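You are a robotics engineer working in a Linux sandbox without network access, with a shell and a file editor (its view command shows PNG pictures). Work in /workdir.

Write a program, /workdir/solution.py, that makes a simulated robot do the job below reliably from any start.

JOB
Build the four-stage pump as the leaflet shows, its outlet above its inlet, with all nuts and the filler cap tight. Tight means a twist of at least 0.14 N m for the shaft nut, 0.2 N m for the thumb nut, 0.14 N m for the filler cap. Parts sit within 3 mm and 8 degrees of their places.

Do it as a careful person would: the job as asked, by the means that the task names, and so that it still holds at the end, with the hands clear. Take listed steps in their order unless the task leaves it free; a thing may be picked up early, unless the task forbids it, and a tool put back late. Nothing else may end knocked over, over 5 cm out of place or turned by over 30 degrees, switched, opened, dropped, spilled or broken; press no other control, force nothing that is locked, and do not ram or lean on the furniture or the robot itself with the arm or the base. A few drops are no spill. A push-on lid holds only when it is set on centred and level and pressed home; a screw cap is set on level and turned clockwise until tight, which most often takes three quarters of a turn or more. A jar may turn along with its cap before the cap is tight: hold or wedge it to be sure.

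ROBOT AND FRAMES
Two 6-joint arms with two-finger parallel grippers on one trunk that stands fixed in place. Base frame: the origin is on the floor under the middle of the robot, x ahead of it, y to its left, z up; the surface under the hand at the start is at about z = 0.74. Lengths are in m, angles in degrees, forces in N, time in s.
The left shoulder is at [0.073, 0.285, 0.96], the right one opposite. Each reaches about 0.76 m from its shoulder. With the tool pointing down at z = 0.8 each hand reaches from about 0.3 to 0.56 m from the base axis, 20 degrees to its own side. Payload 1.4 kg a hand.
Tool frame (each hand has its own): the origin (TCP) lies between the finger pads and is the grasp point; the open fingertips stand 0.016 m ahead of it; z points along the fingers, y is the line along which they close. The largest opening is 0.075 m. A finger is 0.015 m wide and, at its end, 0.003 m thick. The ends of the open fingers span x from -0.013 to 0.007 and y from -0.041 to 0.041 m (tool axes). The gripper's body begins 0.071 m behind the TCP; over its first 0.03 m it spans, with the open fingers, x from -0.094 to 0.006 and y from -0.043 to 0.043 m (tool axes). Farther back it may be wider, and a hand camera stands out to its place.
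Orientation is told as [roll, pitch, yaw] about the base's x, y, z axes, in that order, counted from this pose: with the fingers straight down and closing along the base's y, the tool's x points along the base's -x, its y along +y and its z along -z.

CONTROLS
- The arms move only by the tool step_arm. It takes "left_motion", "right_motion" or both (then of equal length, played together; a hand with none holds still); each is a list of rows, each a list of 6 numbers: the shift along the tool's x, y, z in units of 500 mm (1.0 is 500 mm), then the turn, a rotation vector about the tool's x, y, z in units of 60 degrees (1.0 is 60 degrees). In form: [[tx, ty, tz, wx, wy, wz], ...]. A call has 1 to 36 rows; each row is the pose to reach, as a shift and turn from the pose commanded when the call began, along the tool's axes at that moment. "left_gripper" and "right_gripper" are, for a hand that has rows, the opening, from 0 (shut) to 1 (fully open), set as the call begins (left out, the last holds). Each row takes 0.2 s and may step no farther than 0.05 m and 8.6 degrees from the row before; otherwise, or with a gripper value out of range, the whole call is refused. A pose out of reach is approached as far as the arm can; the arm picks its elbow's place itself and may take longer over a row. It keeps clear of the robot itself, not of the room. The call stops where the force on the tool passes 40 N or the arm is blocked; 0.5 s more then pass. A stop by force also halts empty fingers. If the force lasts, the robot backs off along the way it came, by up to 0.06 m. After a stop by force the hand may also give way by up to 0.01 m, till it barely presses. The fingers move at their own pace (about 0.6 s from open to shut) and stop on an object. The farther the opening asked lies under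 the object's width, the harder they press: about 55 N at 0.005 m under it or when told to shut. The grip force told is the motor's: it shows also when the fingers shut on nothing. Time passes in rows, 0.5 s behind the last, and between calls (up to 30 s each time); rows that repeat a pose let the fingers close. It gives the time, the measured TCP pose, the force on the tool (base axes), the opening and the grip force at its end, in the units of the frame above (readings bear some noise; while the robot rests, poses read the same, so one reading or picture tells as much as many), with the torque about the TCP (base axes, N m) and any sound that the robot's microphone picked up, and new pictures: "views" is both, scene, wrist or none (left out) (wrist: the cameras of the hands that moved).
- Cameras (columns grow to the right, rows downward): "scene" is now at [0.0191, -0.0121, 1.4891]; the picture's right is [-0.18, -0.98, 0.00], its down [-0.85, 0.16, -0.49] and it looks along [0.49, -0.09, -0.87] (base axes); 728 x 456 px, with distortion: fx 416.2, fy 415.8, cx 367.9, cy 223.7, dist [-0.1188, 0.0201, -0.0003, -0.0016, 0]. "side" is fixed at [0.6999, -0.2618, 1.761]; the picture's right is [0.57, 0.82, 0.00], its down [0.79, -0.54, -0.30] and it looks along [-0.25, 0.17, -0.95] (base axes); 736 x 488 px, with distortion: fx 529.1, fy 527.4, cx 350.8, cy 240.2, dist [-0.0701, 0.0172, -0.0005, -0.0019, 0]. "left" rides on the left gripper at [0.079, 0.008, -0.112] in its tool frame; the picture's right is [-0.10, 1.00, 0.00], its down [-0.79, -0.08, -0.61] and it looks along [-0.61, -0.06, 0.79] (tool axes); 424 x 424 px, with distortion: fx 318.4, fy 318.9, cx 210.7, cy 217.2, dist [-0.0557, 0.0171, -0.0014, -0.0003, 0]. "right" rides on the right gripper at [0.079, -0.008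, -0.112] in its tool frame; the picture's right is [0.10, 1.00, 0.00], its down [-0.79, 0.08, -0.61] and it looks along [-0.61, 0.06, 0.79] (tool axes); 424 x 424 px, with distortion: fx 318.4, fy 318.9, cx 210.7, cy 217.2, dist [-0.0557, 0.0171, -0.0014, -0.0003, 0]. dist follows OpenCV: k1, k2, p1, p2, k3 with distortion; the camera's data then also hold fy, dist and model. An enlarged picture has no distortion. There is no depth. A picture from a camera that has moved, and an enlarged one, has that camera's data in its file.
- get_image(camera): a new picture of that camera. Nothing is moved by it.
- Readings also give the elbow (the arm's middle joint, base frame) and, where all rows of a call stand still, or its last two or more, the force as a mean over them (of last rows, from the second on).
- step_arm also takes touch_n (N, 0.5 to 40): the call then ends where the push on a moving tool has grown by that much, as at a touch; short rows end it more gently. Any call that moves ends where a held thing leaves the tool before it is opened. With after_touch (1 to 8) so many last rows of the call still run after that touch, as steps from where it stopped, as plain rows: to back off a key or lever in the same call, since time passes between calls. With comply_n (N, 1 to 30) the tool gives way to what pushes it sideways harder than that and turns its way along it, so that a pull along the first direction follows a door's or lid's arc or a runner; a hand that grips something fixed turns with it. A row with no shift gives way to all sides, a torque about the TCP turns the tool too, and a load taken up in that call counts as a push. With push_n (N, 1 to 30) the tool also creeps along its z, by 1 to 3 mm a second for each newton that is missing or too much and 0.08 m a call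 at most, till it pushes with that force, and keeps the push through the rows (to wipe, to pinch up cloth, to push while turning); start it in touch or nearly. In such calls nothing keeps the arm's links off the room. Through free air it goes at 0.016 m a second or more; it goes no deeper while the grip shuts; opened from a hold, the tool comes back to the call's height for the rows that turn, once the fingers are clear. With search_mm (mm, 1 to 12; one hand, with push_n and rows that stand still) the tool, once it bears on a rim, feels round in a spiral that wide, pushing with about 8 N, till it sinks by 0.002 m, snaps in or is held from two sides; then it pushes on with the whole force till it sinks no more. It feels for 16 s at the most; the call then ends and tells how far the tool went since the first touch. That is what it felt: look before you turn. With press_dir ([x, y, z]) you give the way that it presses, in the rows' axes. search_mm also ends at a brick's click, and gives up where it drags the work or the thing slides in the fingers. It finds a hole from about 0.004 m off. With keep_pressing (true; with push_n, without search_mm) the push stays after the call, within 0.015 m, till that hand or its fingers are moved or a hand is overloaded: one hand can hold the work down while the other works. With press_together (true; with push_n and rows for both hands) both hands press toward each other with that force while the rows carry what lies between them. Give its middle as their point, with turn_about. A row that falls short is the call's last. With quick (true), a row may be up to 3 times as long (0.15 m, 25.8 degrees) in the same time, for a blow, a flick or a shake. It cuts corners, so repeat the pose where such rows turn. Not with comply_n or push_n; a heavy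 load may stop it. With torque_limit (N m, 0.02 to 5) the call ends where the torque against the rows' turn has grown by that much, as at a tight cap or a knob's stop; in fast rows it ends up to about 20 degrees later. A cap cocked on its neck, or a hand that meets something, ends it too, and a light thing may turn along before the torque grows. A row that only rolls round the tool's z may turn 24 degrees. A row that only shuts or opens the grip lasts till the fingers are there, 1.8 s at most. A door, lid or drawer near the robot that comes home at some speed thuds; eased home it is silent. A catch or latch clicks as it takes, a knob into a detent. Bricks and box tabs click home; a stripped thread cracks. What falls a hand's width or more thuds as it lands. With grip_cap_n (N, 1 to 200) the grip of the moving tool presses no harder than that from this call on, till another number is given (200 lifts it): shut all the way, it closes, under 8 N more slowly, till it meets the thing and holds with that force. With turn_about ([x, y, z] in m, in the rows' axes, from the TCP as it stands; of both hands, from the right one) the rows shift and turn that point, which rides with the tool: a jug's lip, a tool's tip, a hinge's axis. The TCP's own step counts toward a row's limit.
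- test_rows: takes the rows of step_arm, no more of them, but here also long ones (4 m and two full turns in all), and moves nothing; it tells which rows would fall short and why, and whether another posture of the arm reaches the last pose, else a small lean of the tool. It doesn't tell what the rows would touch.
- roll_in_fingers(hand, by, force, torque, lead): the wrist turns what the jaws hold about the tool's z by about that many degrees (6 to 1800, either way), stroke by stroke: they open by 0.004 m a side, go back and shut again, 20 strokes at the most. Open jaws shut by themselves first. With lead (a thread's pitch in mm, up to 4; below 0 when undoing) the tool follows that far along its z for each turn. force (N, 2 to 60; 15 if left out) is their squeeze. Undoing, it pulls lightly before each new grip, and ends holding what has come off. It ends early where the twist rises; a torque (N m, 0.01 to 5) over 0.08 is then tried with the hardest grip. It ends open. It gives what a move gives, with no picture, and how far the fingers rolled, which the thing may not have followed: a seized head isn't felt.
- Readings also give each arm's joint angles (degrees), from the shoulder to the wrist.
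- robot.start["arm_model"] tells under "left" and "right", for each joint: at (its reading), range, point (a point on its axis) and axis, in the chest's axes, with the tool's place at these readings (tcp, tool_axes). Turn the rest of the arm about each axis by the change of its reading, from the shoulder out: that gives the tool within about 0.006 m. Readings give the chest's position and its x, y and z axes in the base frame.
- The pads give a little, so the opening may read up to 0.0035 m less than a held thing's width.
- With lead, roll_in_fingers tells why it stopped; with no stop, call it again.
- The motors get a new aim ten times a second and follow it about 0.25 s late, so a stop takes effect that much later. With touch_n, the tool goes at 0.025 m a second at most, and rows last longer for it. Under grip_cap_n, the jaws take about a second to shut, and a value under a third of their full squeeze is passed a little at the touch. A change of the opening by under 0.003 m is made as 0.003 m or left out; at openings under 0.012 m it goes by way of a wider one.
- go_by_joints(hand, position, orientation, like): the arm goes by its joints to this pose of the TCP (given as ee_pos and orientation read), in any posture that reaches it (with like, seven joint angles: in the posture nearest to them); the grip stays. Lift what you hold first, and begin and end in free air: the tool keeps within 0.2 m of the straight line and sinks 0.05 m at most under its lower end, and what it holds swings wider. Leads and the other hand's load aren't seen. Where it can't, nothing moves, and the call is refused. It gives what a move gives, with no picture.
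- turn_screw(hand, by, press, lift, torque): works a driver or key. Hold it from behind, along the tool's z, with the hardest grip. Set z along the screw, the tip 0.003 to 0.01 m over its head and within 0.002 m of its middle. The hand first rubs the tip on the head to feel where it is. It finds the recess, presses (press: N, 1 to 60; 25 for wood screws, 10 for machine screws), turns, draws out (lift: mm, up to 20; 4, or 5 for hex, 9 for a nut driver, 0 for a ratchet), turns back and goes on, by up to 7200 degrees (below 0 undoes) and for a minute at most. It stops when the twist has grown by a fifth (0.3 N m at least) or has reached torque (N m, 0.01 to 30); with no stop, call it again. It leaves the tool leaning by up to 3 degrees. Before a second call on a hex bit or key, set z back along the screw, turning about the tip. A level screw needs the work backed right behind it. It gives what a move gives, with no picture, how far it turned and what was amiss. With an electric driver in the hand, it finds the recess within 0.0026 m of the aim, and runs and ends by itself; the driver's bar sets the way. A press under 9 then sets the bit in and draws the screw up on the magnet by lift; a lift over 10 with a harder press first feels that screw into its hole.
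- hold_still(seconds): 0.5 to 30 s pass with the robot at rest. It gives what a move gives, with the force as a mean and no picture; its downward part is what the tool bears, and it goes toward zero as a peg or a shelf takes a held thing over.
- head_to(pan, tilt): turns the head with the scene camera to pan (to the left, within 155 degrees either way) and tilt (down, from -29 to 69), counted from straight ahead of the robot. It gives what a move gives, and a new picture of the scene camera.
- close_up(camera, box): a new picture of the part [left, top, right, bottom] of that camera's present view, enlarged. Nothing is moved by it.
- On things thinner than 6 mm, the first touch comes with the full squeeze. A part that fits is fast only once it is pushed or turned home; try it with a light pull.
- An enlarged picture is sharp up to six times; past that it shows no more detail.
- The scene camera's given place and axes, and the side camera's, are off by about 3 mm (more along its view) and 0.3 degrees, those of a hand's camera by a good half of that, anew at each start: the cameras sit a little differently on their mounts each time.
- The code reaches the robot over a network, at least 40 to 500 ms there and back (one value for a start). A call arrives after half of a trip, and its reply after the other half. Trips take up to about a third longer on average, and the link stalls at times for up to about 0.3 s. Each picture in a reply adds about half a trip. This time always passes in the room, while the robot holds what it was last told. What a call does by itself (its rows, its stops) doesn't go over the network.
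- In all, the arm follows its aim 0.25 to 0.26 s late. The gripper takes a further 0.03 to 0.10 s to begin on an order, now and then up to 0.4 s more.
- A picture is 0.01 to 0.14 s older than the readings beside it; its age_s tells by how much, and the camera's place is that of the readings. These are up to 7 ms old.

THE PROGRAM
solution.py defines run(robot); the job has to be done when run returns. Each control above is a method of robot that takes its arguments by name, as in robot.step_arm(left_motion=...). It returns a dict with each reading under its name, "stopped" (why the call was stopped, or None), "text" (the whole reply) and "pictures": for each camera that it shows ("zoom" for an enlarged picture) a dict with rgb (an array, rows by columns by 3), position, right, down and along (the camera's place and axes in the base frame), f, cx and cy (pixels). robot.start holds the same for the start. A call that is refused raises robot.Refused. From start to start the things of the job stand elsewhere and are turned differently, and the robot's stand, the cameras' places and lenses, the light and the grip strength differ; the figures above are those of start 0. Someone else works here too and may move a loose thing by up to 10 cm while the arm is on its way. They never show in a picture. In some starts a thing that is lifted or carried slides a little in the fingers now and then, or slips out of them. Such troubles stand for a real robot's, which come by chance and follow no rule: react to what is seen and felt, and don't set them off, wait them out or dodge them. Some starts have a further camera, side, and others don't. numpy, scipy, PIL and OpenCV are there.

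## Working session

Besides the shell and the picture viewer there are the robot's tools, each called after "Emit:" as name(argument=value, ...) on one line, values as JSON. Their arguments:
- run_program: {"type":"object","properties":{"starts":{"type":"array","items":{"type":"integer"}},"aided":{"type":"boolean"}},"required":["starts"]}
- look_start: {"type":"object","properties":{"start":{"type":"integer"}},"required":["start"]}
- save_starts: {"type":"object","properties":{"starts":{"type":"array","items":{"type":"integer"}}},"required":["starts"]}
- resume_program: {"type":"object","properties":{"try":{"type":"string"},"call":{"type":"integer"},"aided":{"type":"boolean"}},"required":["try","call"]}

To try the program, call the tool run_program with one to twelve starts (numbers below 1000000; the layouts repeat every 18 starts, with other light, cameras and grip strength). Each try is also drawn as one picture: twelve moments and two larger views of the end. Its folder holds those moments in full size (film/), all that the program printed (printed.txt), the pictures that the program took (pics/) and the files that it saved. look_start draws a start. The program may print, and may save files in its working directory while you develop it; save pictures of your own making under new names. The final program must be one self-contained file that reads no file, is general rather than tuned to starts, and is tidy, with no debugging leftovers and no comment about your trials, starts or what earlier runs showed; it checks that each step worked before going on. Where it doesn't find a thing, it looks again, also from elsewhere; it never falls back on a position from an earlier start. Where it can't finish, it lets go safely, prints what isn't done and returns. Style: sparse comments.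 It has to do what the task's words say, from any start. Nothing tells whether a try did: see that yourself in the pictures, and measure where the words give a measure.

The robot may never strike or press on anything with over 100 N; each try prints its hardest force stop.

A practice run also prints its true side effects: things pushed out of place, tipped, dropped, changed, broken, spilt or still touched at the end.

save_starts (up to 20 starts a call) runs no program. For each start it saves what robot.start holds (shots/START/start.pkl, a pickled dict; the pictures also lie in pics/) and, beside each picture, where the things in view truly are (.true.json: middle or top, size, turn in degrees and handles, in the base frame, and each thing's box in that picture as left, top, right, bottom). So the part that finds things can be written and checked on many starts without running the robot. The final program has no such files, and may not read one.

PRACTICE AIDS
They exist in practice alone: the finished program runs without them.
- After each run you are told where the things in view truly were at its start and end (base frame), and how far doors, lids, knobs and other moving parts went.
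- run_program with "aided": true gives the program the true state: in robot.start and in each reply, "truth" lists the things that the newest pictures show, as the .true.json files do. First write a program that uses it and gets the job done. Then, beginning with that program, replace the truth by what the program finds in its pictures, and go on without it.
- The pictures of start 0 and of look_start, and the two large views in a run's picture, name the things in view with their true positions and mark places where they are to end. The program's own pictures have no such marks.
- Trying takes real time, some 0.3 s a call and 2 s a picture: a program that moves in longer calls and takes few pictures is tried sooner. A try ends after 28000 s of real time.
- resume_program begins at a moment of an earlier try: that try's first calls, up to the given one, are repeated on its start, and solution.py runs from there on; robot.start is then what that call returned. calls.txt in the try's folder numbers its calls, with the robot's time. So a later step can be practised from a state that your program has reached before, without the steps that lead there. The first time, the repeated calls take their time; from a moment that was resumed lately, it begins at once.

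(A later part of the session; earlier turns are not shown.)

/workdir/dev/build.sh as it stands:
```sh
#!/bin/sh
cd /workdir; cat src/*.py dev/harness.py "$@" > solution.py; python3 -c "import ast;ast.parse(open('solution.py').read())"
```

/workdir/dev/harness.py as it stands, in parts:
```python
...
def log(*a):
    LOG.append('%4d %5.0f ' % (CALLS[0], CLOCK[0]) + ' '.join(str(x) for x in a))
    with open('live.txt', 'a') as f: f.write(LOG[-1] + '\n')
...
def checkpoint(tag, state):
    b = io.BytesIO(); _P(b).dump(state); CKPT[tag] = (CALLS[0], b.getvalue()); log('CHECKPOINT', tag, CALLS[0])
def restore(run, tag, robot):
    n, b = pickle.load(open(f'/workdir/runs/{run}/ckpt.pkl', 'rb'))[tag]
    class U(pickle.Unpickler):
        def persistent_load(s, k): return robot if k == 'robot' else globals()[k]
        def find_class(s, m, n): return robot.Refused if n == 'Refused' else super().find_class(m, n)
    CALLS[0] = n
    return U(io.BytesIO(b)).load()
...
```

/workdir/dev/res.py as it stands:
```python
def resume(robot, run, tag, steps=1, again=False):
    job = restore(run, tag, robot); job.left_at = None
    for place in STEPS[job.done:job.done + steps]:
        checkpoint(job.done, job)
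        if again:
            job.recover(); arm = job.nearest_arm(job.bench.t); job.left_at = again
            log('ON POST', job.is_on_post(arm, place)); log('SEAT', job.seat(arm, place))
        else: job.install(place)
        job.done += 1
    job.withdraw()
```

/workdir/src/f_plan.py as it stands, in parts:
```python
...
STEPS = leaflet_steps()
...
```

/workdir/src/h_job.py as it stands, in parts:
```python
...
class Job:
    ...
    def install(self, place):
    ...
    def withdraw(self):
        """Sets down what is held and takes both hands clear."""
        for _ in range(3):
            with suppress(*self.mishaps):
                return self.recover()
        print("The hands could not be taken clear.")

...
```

```bash
cd /workdir; grep -E "TRUTH|stroke z|wring|first turn|TROUBLE|gripped" runs/046_start333/log.txt | cut -c1-220; sed -n 1,45p src/f_plan.py
```

```text
 569   872 TRUTH [('eller', 0.827, -30.0), ('leeve', 0.815, -43.0), ('eller', 0.803, 90.0), ('leeve', 0.838, -77.0), ('eller', 0.874, 90.0), ('leeve', 0.862, -77.0), ('eller', 0.85, 30.0)]
 579   887 gripped shaft nut width 18.2 [ 1.82 -1.2   1.2 ]
 599   916 first turn 30 z 150.0
 602   920 TRUTH [('eller', 0.827, -30.0), ('leeve', 0.815, -43.0), ('eller', 0.803, 90.0), ('leeve', 0.838, -77.0), ('eller', 0.874, 90.0), ('leeve', 0.862, -77.0), ('eller', 0.85, 30.0), ('t nut', 0.895, -100.0)]
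 617   949 stroke z 149.8 to -65 True [ 0.51  1.94 -3.05] 0.06
 619   950 TRUTH [('eller', 0.827, -30.0), ('leeve', 0.815, -43.0), ('eller', 0.803, 90.0), ('leeve', 0.838, -77.0), ('eller', 0.874, 90.0), ('leeve', 0.862, -77.0), ('eller', 0.85, 30.0), ('t nut', 0.895, -178.0)]
 622   959 stroke z 149.6 to -64 True [ 0.55  2.11 -0.21] 0.06
 624   960 TRUTH [('eller', 0.827, -30.0), ('leeve', 0.815, -43.0), ('eller', 0.803, 90.0), ('leeve', 0.838, -77.0), ('eller', 0.874, 90.0), ('leeve', 0.862, -77.0), ('eller', 0.85, 30.0), ('t nut', 0.895, 101.0)]
 627   969 stroke z 149.3 to -64 True [ 0.46  1.37 -0.78] 0.06
 629   970 TRUTH [('eller', 0.827, -30.0), ('leeve', 0.815, -43.0), ('eller', 0.803, 90.0), ('leeve', 0.838, -77.0), ('eller', 0.874, 90.0), ('leeve', 0.862, -77.0), ('eller', 0.85, 30.0), ('t nut', 0.894, 21.0)]
 632   979 stroke z 149.0 to -64 True [ 0.42  1.63 -2.21] 0.02
 634   980 TRUTH [('eller', 0.827, -30.0), ('leeve', 0.815, -43.0), ('eller', 0.803, 90.0), ('leeve', 0.838, -77.0), ('eller', 0.874, 90.0), ('leeve', 0.862, -77.0), ('eller', 0.85, 30.0), ('t nut', 0.894, -59.0)]
 637   989 stroke z 148.7 to -65 True [1.2  1.72 0.03] 0.14
 639   990 TRUTH [('eller', 0.827, -30.0), ('leeve', 0.815, -43.0), ('eller', 0.803, 90.0), ('leeve', 0.838, -77.0), ('eller', 0.874, 90.0), ('leeve', 0.862, -77.0), ('eller', 0.85, 30.0), ('t nut', 0.894, -139.0)]
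 642   999 stroke z 148.5 to -64 True [1.01 2.05 0.59] 0.12
 644  1000 TRUTH [('eller', 0.827, -30.0), ('leeve', 0.815, -43.0), ('eller', 0.803, 90.0), ('leeve', 0.838, -77.0), ('eller', 0.874, 90.0), ('leeve', 0.862, -77.0), ('eller', 0.85, 30.0), ('t nut', 0.893, 140.0)]
 647  1009 stroke z 148.2 to -65 True [ 0.89  0.33 -1.36] 0.09
 649  1010 TRUTH [('eller', 0.827, -30.0), ('leeve', 0.815, -43.0), ('eller', 0.803, 90.0), ('leeve', 0.838, -77.0), ('eller', 0.874, 90.0), ('leeve', 0.862, -77.0), ('eller', 0.85, 30.0), ('t nut', 0.893, 61.0)]
 654  1020 stroke z 148.2 to -65 True [ 0.75  1.03 -1.29] 0.05
 656  1021 TRUTH [('eller', 0.827, -30.0), ('leeve', 0.815, -43.0), ('eller', 0.803, 90.0), ('leeve', 0.838, -77.0), ('eller', 0.874, 90.0), ('leeve', 0.862, -77.0), ('eller', 0.85, 30.0), ('t nut', 0.893, -19.0)]
 659  1030 stroke z 148.0 to -65 True [ 0.88  1.69 -1.24] 0.12
 661  1032 TRUTH [('eller', 0.827, -30.0), ('leeve', 0.815, -43.0), ('eller', 0.803, 90.0), ('leeve', 0.838, -77.0), ('eller', 0.874, 90.0), ('leeve', 0.862, -77.0), ('eller', 0.85, 30.0), ('t nut', 0.893, -100.0)]
 664  1041 stroke z 147.7 to -65 True [ 0.78  1.24 -1.63] 0.06
 666  1042 TRUTH [('eller', 0.827, -30.0), ('leeve', 0.815, -43.0), ('eller', 0.803, 90.0), ('leeve', 0.838, -77.0), ('eller', 0.874, 90.0), ('leeve', 0.862, -77.0), ('eller', 0.85, 30.0), ('t nut', 0.892, -179.0)]
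 669  1050 stroke z 147.4 to -65 True [ 0.45  1.35 -1.48] 0.05
 671  1051 TRUTH [('eller', 0.827, -30.0), ('leeve', 0.815, -43.0), ('eller', 0.803, 90.0), ('leeve', 0.838, -77.0), ('eller', 0.874, 90.0), ('leeve', 0.862, -77.0), ('eller', 0.85, 30.0), ('t nut', 0.892, 101.0)]
 674  1061 stroke z 147.1 to -65 True [ 0.79  1.35 -1.51] 0.04
 676  1062 TRUTH [('eller', 0.827, -30.0), ('leeve', 0.815, -43.0), ('eller', 0.803, 90.0), ('leeve', 0.838, -77.0), ('eller', 0.874, 90.0), ('leeve', 0.862, -77.0), ('eller', 0.85, 30.0), ('t nut', 0.892, 20.0)]
 679  1070 stroke z 146.8 to -65 True [ 1.06  0.84 -1.79] 0.12
 681  1072 TRUTH [('eller', 0.827, -30.0), ('leeve', 0.815, -43.0), ('eller', 0.803, 90.0), ('leeve', 0.838, -77.0), ('eller', 0.874, 90.0), ('leeve', 0.862, -77.0), ('eller', 0.85, 30.0), ('t nut', 0.892, -58.0)]
 684  1080 stroke z 146.6 to -65 True [-0.08  0.84 -0.74] 0.01
 686  1082 TRUTH [('eller', 0.827, -30.0), ('leeve', 0.815, -43.0), ('eller', 0.803, 90.0), ('leeve', 0.838, -77.0), ('eller', 0.874, 90.0), ('leeve', 0.862, -77.0), ('eller', 0.85, 30.0), ('t nut', 0.891, -139.0)]
 691  1092 stroke z 146.2 to -65 True [-0.19 -0.13 -0.14] 0.0
 693  1093 TRUTH [('eller', 0.827, -30.0), ('leeve', 0.815, -43.0), ('eller', 0.803, 90.0), ('leeve', 0.838, -77.0), ('eller', 0.874, 90.0), ('leeve', 0.862, -77.0), ('eller', 0.85, 30.0), ('t nut', 0.891, 141.0)]
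 696  1102 stroke z 146.0 to -64 True [ 0.87  1.17 -4.13] 0.05
 698  1103 TRUTH [('eller', 0.827, -30.0), ('leeve', 0.815, -43.0), ('eller', 0.803, 90.0), ('leeve', 0.838, -77.0), ('eller', 0.874, 90.0), ('leeve', 0.862, -77.0), ('eller', 0.85, 30.0), ('t nut', 0.891, 61.0)]
 701  1112 stroke z 145.7 to -65 True [ 0.95  0.91 -1.71] 0.04
 703  1113 TRUTH [('eller', 0.827, -30.0), ('leeve', 0.815, -43.0), ('eller', 0.803, 90.0), ('leeve', 0.839, -77.0), ('eller', 0.875, 90.0), ('leeve', 0.863, -77.0), ('eller', 0.851, 30.0), ('t nut', 0.89, -19.0)]
 706  1123 stroke z 145.4 to -65 True [ 1.35  0.96 -1.44] 0.07
 708  1124 TRUTH [('eller', 0.827, -30.0), ('leeve', 0.815, -43.0), ('eller', 0.803, 90.0), ('leeve', 0.839, -77.0), ('eller', 0.875, 90.0), ('leeve', 0.863, -77.0), ('eller', 0.851, 30.0), ('t nut', 0.89, -100.0)]
 711  1132 stroke z 145.1 to -64 True [ 0.76  1.09 -1.21] 0.01
 713  1134 TRUTH [('eller', 0.827, -30.0), ('leeve', 0.815, -43.0), ('eller', 0.803, 90.0), ('leeve', 0.839, -77.0), ('eller', 0.875, 90.0), ('leeve', 0.863, -77.0), ('eller', 0.851, 30.0), ('t nut', 0.89, -178.0)]
 716  1142 stroke z 144.9 to -65 True [ 0.92  1.34 -0.86] 0.07
 718  1143 TRUTH [('eller', 0.827, -30.0), ('leeve', 0.815, -43.0), ('eller', 0.803, 90.0), ('leeve', 0.839, -77.0), ('eller', 0.875, 90.0), ('leeve', 0.863, -77.0), ('eller', 0.851, 30.0), ('t nut', 0.89, 101.0)]
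 721  1152 stroke z 144.6 to -65 True [ 1.42  0.66 -2.  ] 0.04
 723  1154 TRUTH [('eller', 0.827, -30.0), ('leeve', 0.815, -43.0), ('eller', 0.803, 90.0), ('leeve', 0.839, -77.0), ('eller', 0.875, 90.0), ('leeve', 0.863, -77.0), ('eller', 0.851, 30.0), ('t nut', 0.889, 20.0)]
 728  1163 stroke z 144.3 to -65 True [ 1.1   1.54 -0.95] 0.08
 730  1164 TRUTH [('eller', 0.827, -30.0), ('leeve', 0.815, -43.0), ('eller', 0.803, 90.0), ('leeve', 0.839, -77.0), ('eller', 0.875, 90.0), ('leeve', 0.863, -77.0), ('eller', 0.851, 30.0), ('t nut', 0.889, -59.0)]
 733  1172 stroke z 144.1 to -65 True [ 1.41  1.59 -4.21] 0.07
 735  1174 TRUTH [('eller', 0.827, -30.0), ('leeve', 0.815, -43.0), ('eller', 0.803, 90.0), ('leeve', 0.839, -77.0), ('eller', 0.875, 90.0), ('leeve', 0.863, -77.0), ('eller', 0.851, 30.0), ('t nut', 0.889, -139.0)]
 738  1183 stroke z 143.8 to -64 True [ 0.64  2.63 -2.96] 0.07
 740  1184 TRUTH [('eller', 0.827, -30.0), ('leeve', 0.815, -43.0), ('eller', 0.803, 90.0), ('leeve', 0.839, -77.0), ('eller', 0.875, 90.0), ('leeve', 0.863, -77.0), ('eller', 0.851, 30.0), ('t nut', 0.888, 142.0)]
 743  1192 stroke z 143.5 to -65 True [ 1.07  1.59 -1.34] 0.06
 745  1194 TRUTH [('eller', 0.827, -30.0), ('leeve', 0.815, -43.0), ('eller', 0.803, 90.0), ('leeve', 0.839, -77.0), ('eller', 0.875, 90.0), ('leeve', 0.863, -77.0), ('eller', 0.851, 30.0), ('t nut', 0.888, 64.0)]
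 748  1202 stroke z 143.2 to -65 True [ 1.11  1.4  -3.69] 0.05
 750  1203 TRUTH [('eller', 0.827, -30.0), ('leeve', 0.815, -43.0), ('eller', 0.803, 90.0), ('leeve', 0.839, -77.0), ('eller', 0.875, 91.0), ('leeve', 0.863, -77.0), ('eller', 0.851, 30.0), ('t nut', 0.888, -16.0)]
 753  1216 stroke z 143.0 to -64 True [ 1.23  1.61 -1.43] 0.14
 755  1218 TRUTH [('eller', 0.827, -32.0), ('leeve', 0.815, -44.0), ('eller', 0.803, 90.0), ('leeve', 0.839, -80.0), ('eller', 0.875, 86.0), ('leeve', 0.863, -81.0), ('eller', 0.851, 26.0), ('t nut', 0.888, -87.0)]
 758  1224 stroke z 142.7 to 4 False [ 1.42  2.66 -1.13] -0.04
 760  1226 TRUTH [('eller', 0.827, -32.0), ('leeve', 0.815, -44.0), ('eller', 0.803, 90.0), ('leeve', 0.839, -80.0), ('eller', 0.875, 85.0), ('leeve', 0.863, -82.0), ('eller', 0.851, 26.0), ('t nut', 0.888, -99.0)]
 763  1230 stroke z 142.6 to 6 False [1.17 1.43 0.86] -0.05
 765  1231 TRUTH [('eller', 0.827, -33.0), ('leeve', 0.815, -44.0), ('eller', 0.803, 90.0), ('leeve', 0.839, -81.0), ('eller', 0.875, 84.0), ('leeve', 0.863, -82.0), ('eller', 0.851, 25.0), ('t nut', 0.888, -99.0)]
 785  1260 wring shaft nut [0.32 0.28 0.25 0.15 0.24 0.27 0.33 0.27] [ 0.07  0.57 -0.4 ]
 787  1261 TRUTH [('eller', 0.827, -34.0), ('leeve', 0.815, -45.0), ('eller', 0.803, 90.0), ('leeve', 0.839, -83.0), ('eller', 0.875, 79.0), ('leeve', 0.863, -87.0), ('eller', 0.851, 22.0), ('t nut', 0.888, -108.0)]
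 797  1277 wring shaft nut [0.31 0.27 0.28 0.33 0.16 0.22 0.42 0.28] [-0.16  0.1  -0.88]
 799  1278 TRUTH [('eller', 0.827, -35.0), ('leeve', 0.815, -46.0), ('eller', 0.803, 90.0), ('leeve', 0.839, -84.0), ('eller', 0.875, 77.0), ('leeve', 0.863, -88.0), ('eller', 0.851, 21.0), ('t nut', 0.888, -111.0)]
 816  1310 gripped diffuser width 55.9 [-0.11 -1.15  0.63]


# ---------------------------------------------------------------- the steps and how to reach them

def step(name, seat, post=PUMP.shaft_top, y=0.0, yaw=None, thread=0.0, tight=0.0):
    """A part's place: its foot's height when seated, when it meets its post, and when it meets the thread."""
    return SimpleNamespace(name=name, seat=seat * MM, entry=post * MM, rest=(seat + thread) * MM, y=y * MM, yaw=yaw,
                           tight=tight, torque=1.75 * tight)


def leaflet_steps():
    steps = [step("seal", 47.3)]
    for rise in (0, 24, 48):
        steps += [step("impeller", 58 + rise, yaw=30), step("sleeve", 70 + rise), step("diffuser", 53 + rise)]
    steps += [step("impeller", 130, yaw=30), step("shaft nut", 142, thread=8, tight=0.14), step("diffuser", 125, 157),
              step("head", 149, PUMP.rod_top - HEAD.ear_low, yaw=0)]
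    steps += [step("collar", 173, PUMP.rod_top, s * PUMP.rod_y) for s in (1, -1)]
    steps += [step("thumb nut", 181, PUMP.rod_top, s * PUMP.rod_y, thread=7.7, tight=0.2) for s in (1, -1)]
    return steps + [step("cap", 181.3, 189, thread=4, tight=0.14)]


STEPS = leaflet_steps()
THUMB_NUTS = [place for place in STEPS if place.name == "thumb nut"]
LEANS = np.r_[0:20:5, 20:58:2.5][:, None]
HEADINGS = np.arange(-130, 131, 5.0)
HOVER = 0.01


def longest_run(flags):
    """First and last index of the longest run of true flags."""
    edges = np.flatnonzero(np.diff(np.r_[0, flags, 0])).reshape(-1, 2)
    first, end = edges[np.argmax(edges[:, 1] - edges[:, 0])] if len(edges) else (0, 1)
    return first, end - 1


def by_cost(plan):
    return plan.cost


class Planner:
    """Weighs arms, leans and headings; costs are tables of lean by heading."""

    def __init__(self, bench, arms):
        self.bench, self.arms = bench, arms
        self.headings = bench.yaw + HEADINGS
```

```bash
cd /workdir; grep CHECKPOINT runs/046_start333/log.txt; cat > /tmp/m.py <<'E'
def main(robot):
    job = restore('046_start333', 12, robot); job.left_at = None
    def spy():
        robot.get_image(camera='scene')
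        T = robot.truth if isinstance(robot.truth, list) else robot.truth['things']
        log('TRUTH', [(t['name'][-5:], t['centre'][2], t['yaw']) for t in T if t['name'] in ('impeller', 'shaft nut', 'shaft sleeve', 'thumb nut', 'filler cap', 'outlet head') and t['centre'][2] > 0.79])
    for place in STEPS[12:]:
        checkpoint(job.done, job); job.install(place); job.done += 1; spy()
    job.withdraw(); checkpoint('end', job)
E
dev/build.sh dev/res.py /tmp/m.py
```

```text
 799  1278 CHECKPOINT 12 799
```

Emit:
resume_program(try="046_start333", call=799, aided=true)

```text
start 333: the program ran to its end; ended at 2551 s after 673 calls; force stops 0; side effects: none; picture: runs/047_start333/film.png
truly, at the start (base frame, m): shaft seal middle [0.481, -0.108, 0.749], turned -82.0 degrees; impeller middle [0.629, -0.137, 0.746], turned -109.0 degrees; shaft sleeve middle [0.489, -0.16, 0.75], turned -82.0 degrees; diffuser middle [0.494, 0.224, 0.754], turned -47.0 degrees; impeller middle [0.425, 0.001, 0.746], turned 96.0 degrees; shaft sleeve middle [0.496, -0.212, 0.75], turned -82.0 degrees; diffuser middle [0.656, 0.222, 0.754], turned -166.0 degrees; impeller middle [0.656, 0.049, 0.746], turned 123.0 degrees; shaft sleeve middle [0.504, -0.265, 0.75], turned -82.0 degrees; diffuser middle [0.387, 0.09, 0.754], turned 119.0 degrees; impeller middle [0.663, -0.252, 0.746], turned -63.0 degrees; diffuser middle [0.761, 0.316, 0.754], turned 72.0 degrees; outlet head middle [0.491, 0.356, 0.76], turned 63.0 degrees; rod collar middle [0.427, -0.115, 0.748], turned -82.0 degrees; rod collar middle [0.434, -0.168, 0.748], turned -82.0 degrees; shaft nut middle [0.512, -0.317, 0.751], turned -82.0 degrees
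truly, at the end (base frame, m): diffuser middle [0.54, 0.05, 0.806], turned -38.0 degrees; diffuser middle [0.54, 0.049, 0.854], turned -158.0 degrees; impeller middle [0.54, 0.05, 0.875], turned 83.0 degrees; diffuser middle [0.54, 0.049, 0.83], turned 152.0 degrees; diffuser middle [0.54, 0.049, 0.878], turned 77.0 degrees; outlet head middle [0.532, 0.05, 0.908], turned -92.0 degrees; rod collar middle [0.542, 0.1, 0.916], turned -43.0 degrees; rod collar middle [0.539, 0.0, 0.916], turned -96.0 degrees; shaft nut middle [0.54, 0.05, 0.888], turned -109.0 degrees; thumb nut middle [0.542, 0.1, 0.927], turned -70.0 degrees; thumb nut middle [0.538, 0.0, 0.927], turned -119.0 degrees; filler cap middle [0.541, 0.05, 0.927], turned -64.0 degrees; blue kitting tray middle [0.469, -0.216, 0.746], turned -82.0 degrees

calls 1472 clock 2551 real 1920 cpu 37
```

```bash
cd /workdir; grep -E "TRUTH|wring|TROUBLE" runs/047_start333/log.txt | cut -c1-260
```

```text
 840  1336 TRUTH [('eller', 0.875, 78.0), ('t nut', 0.888, -109.0)]
 883  1408 TRUTH [('eller', 0.875, 79.0), (' head', 0.908, -90.0), ('t nut', 0.888, -108.0)]
 917  1458 TRUTH [('eller', 0.875, 80.0), (' head', 0.908, -90.0), ('t nut', 0.888, -108.0)]
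 973  1542 TRUTH [('eller', 0.875, 80.0), (' head', 0.908, -90.0), ('t nut', 0.888, -108.0)]
1102  1820 TRUTH [('eller', 0.875, 83.0), (' head', 0.908, -90.0), ('t nut', 0.888, -108.0), ('b nut', 0.927, 11.0)]
1259  2167 wring thumb nut [0.09 0.08 0.16 0.23 0.18 0.18 0.13 0.23] [0.43 2.62 0.37]
1270  2184 wring thumb nut [0.23 0.27 0.3  0.24 0.14 0.49 0.33 0.5 ] [0.96 2.08 0.37]
1281  2201 wring thumb nut [0.21 0.17 0.65 0.42 0.47 0.39 0.35 0.02] [ 0.6   0.36 -0.05]
1298  2226 wring thumb nut [0.36 0.44 0.32 0.33 0.26 0.35 0.47 0.37] [1.34 0.08 1.03]
1309  2243 wring thumb nut [0.29 0.41 0.45 0.36 0.17 0.32 0.36 0.35] [0.98 0.24 0.53]
1326  2268 wring thumb nut [0.3  0.27 0.15 0.36 0.42 0.38 0.47 0.19] [ 0.35  0.92 -1.26]
1337  2285 wring thumb nut [0.4  0.34 0.22 0.25 0.38 0.46 0.34 0.26] [1.39 0.08 0.1 ]
1339  2286 TRUTH [('eller', 0.875, 83.0), (' head', 0.908, -92.0), ('t nut', 0.888, -109.0), ('b nut', 0.927, -70.0), ('b nut', 0.927, -119.0)]
1456  2525 wring cap [0.38 0.24 0.41 0.91 0.5  0.34 0.2  0.54] [-0.15  0.94  0.28]
1467  2542 wring cap [0.39 0.23 0.39 0.71 0.59 0.46 0.27 0.42] [-0.13  0.67 -0.35]
1469  2544 TRUTH [('eller', 0.875, 83.0), (' head', 0.908, -92.0), ('t nut', 0.888, -109.0), ('b nut', 0.927, -70.0), ('b nut', 0.927, -119.0), ('r cap', 0.927, -64.0)]
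```

```bash
cd /workdir; grep -il "crack" runs/04[5-7]*/log.txt; python3 dev/final.py; cp solution.py bak/final_048.py; rm -rf bak/src_048; cp -r src bak/src_048; wc -l solution.py; grep -n "#" solution.py | cut -c1-150; sed -n 1,25p solution.py; grep -n "open(\|pickle\|truth\|print(" solution.py
```

```text
lines 2043 long []
unused top ['run']
attrs stored not read set()
keywords not read set()
unused in finger_edges {'eye'}
2043 solution.py
141:# ---------------------------------------------------------------- pictures and edge models
207:# An edge model has one row a point: place, tangent, outward direction, channel, sign of the step outward.
400:# ---------------------------------------------------------------- shapes, in mm
405:# A finger along its length (tool z): its thickness and its far edge (tool x); the near edge is straight.
412:# Pump frame: origin on the table under the shaft, x away from the robot.
429:# Turned parts: rims as (radius, height, the half that shows), walls as (radius, low, high), knurl as (lobes, depth).
606:# ---------------------------------------------------------------- the arms
631:    # Joint offsets, sag, shift and turn of the arm's base, shift and turn of the tool.
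851:# ---------------------------------------------------------------- what stands where
1038:# ---------------------------------------------------------------- the steps and how to reach them
1215:# ---------------------------------------------------------------- surveying the table
1420:# ---------------------------------------------------------------- the job
1424:# Where to try a part on its post, ahead and aside. A push makes the soft hand slide ahead, so most fall short.
1464:    # ------------------------------------------------------------ getting about
1518:    # ------------------------------------------------------------ looking
1624:    # ------------------------------------------------------------ handling
1735:    # ------------------------------------------------------------ putting parts on
1862:    # ------------------------------------------------------------ screwing
1947:    # ------------------------------------------------------------ the whole job
"""Builds the four-stage pump with two arms, guided by the head and hand cameras."""
from contextlib import suppress
from functools import lru_cache
from types import SimpleNamespace

import cv2
import numpy as np
from scipy import ndimage
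from scipy.spatial.transform import Rotation

UP = np.array([0.0, 0.0, 1.0])
FLIP = np.diag([-1.0, 1.0, -1.0])
EYE = np.eye(3)
DEG = np.pi / 180


class Trouble(Exception):
    """A step did not work out."""


def unit(v):
    return v / np.linalg.norm(v, axis=-1, keepdims=True)


def wrap(a, period=360.0):
1292:    def footprint(self, block, grow):
1333:            floor = self.footprint(block, -5)
1334:            covered &= ~self.footprint(block, 2)
1370:            self.seen &= ~chart.footprint(block, 2)
2022:        print("The hands could not be taken clear.")
2039:        print("Stopped: %s. Not done: %s." % (trouble, ", ".join(place.name for place in STEPS[job.done:])))
2043:            print("The pump does not stand true in its fixture.")
```

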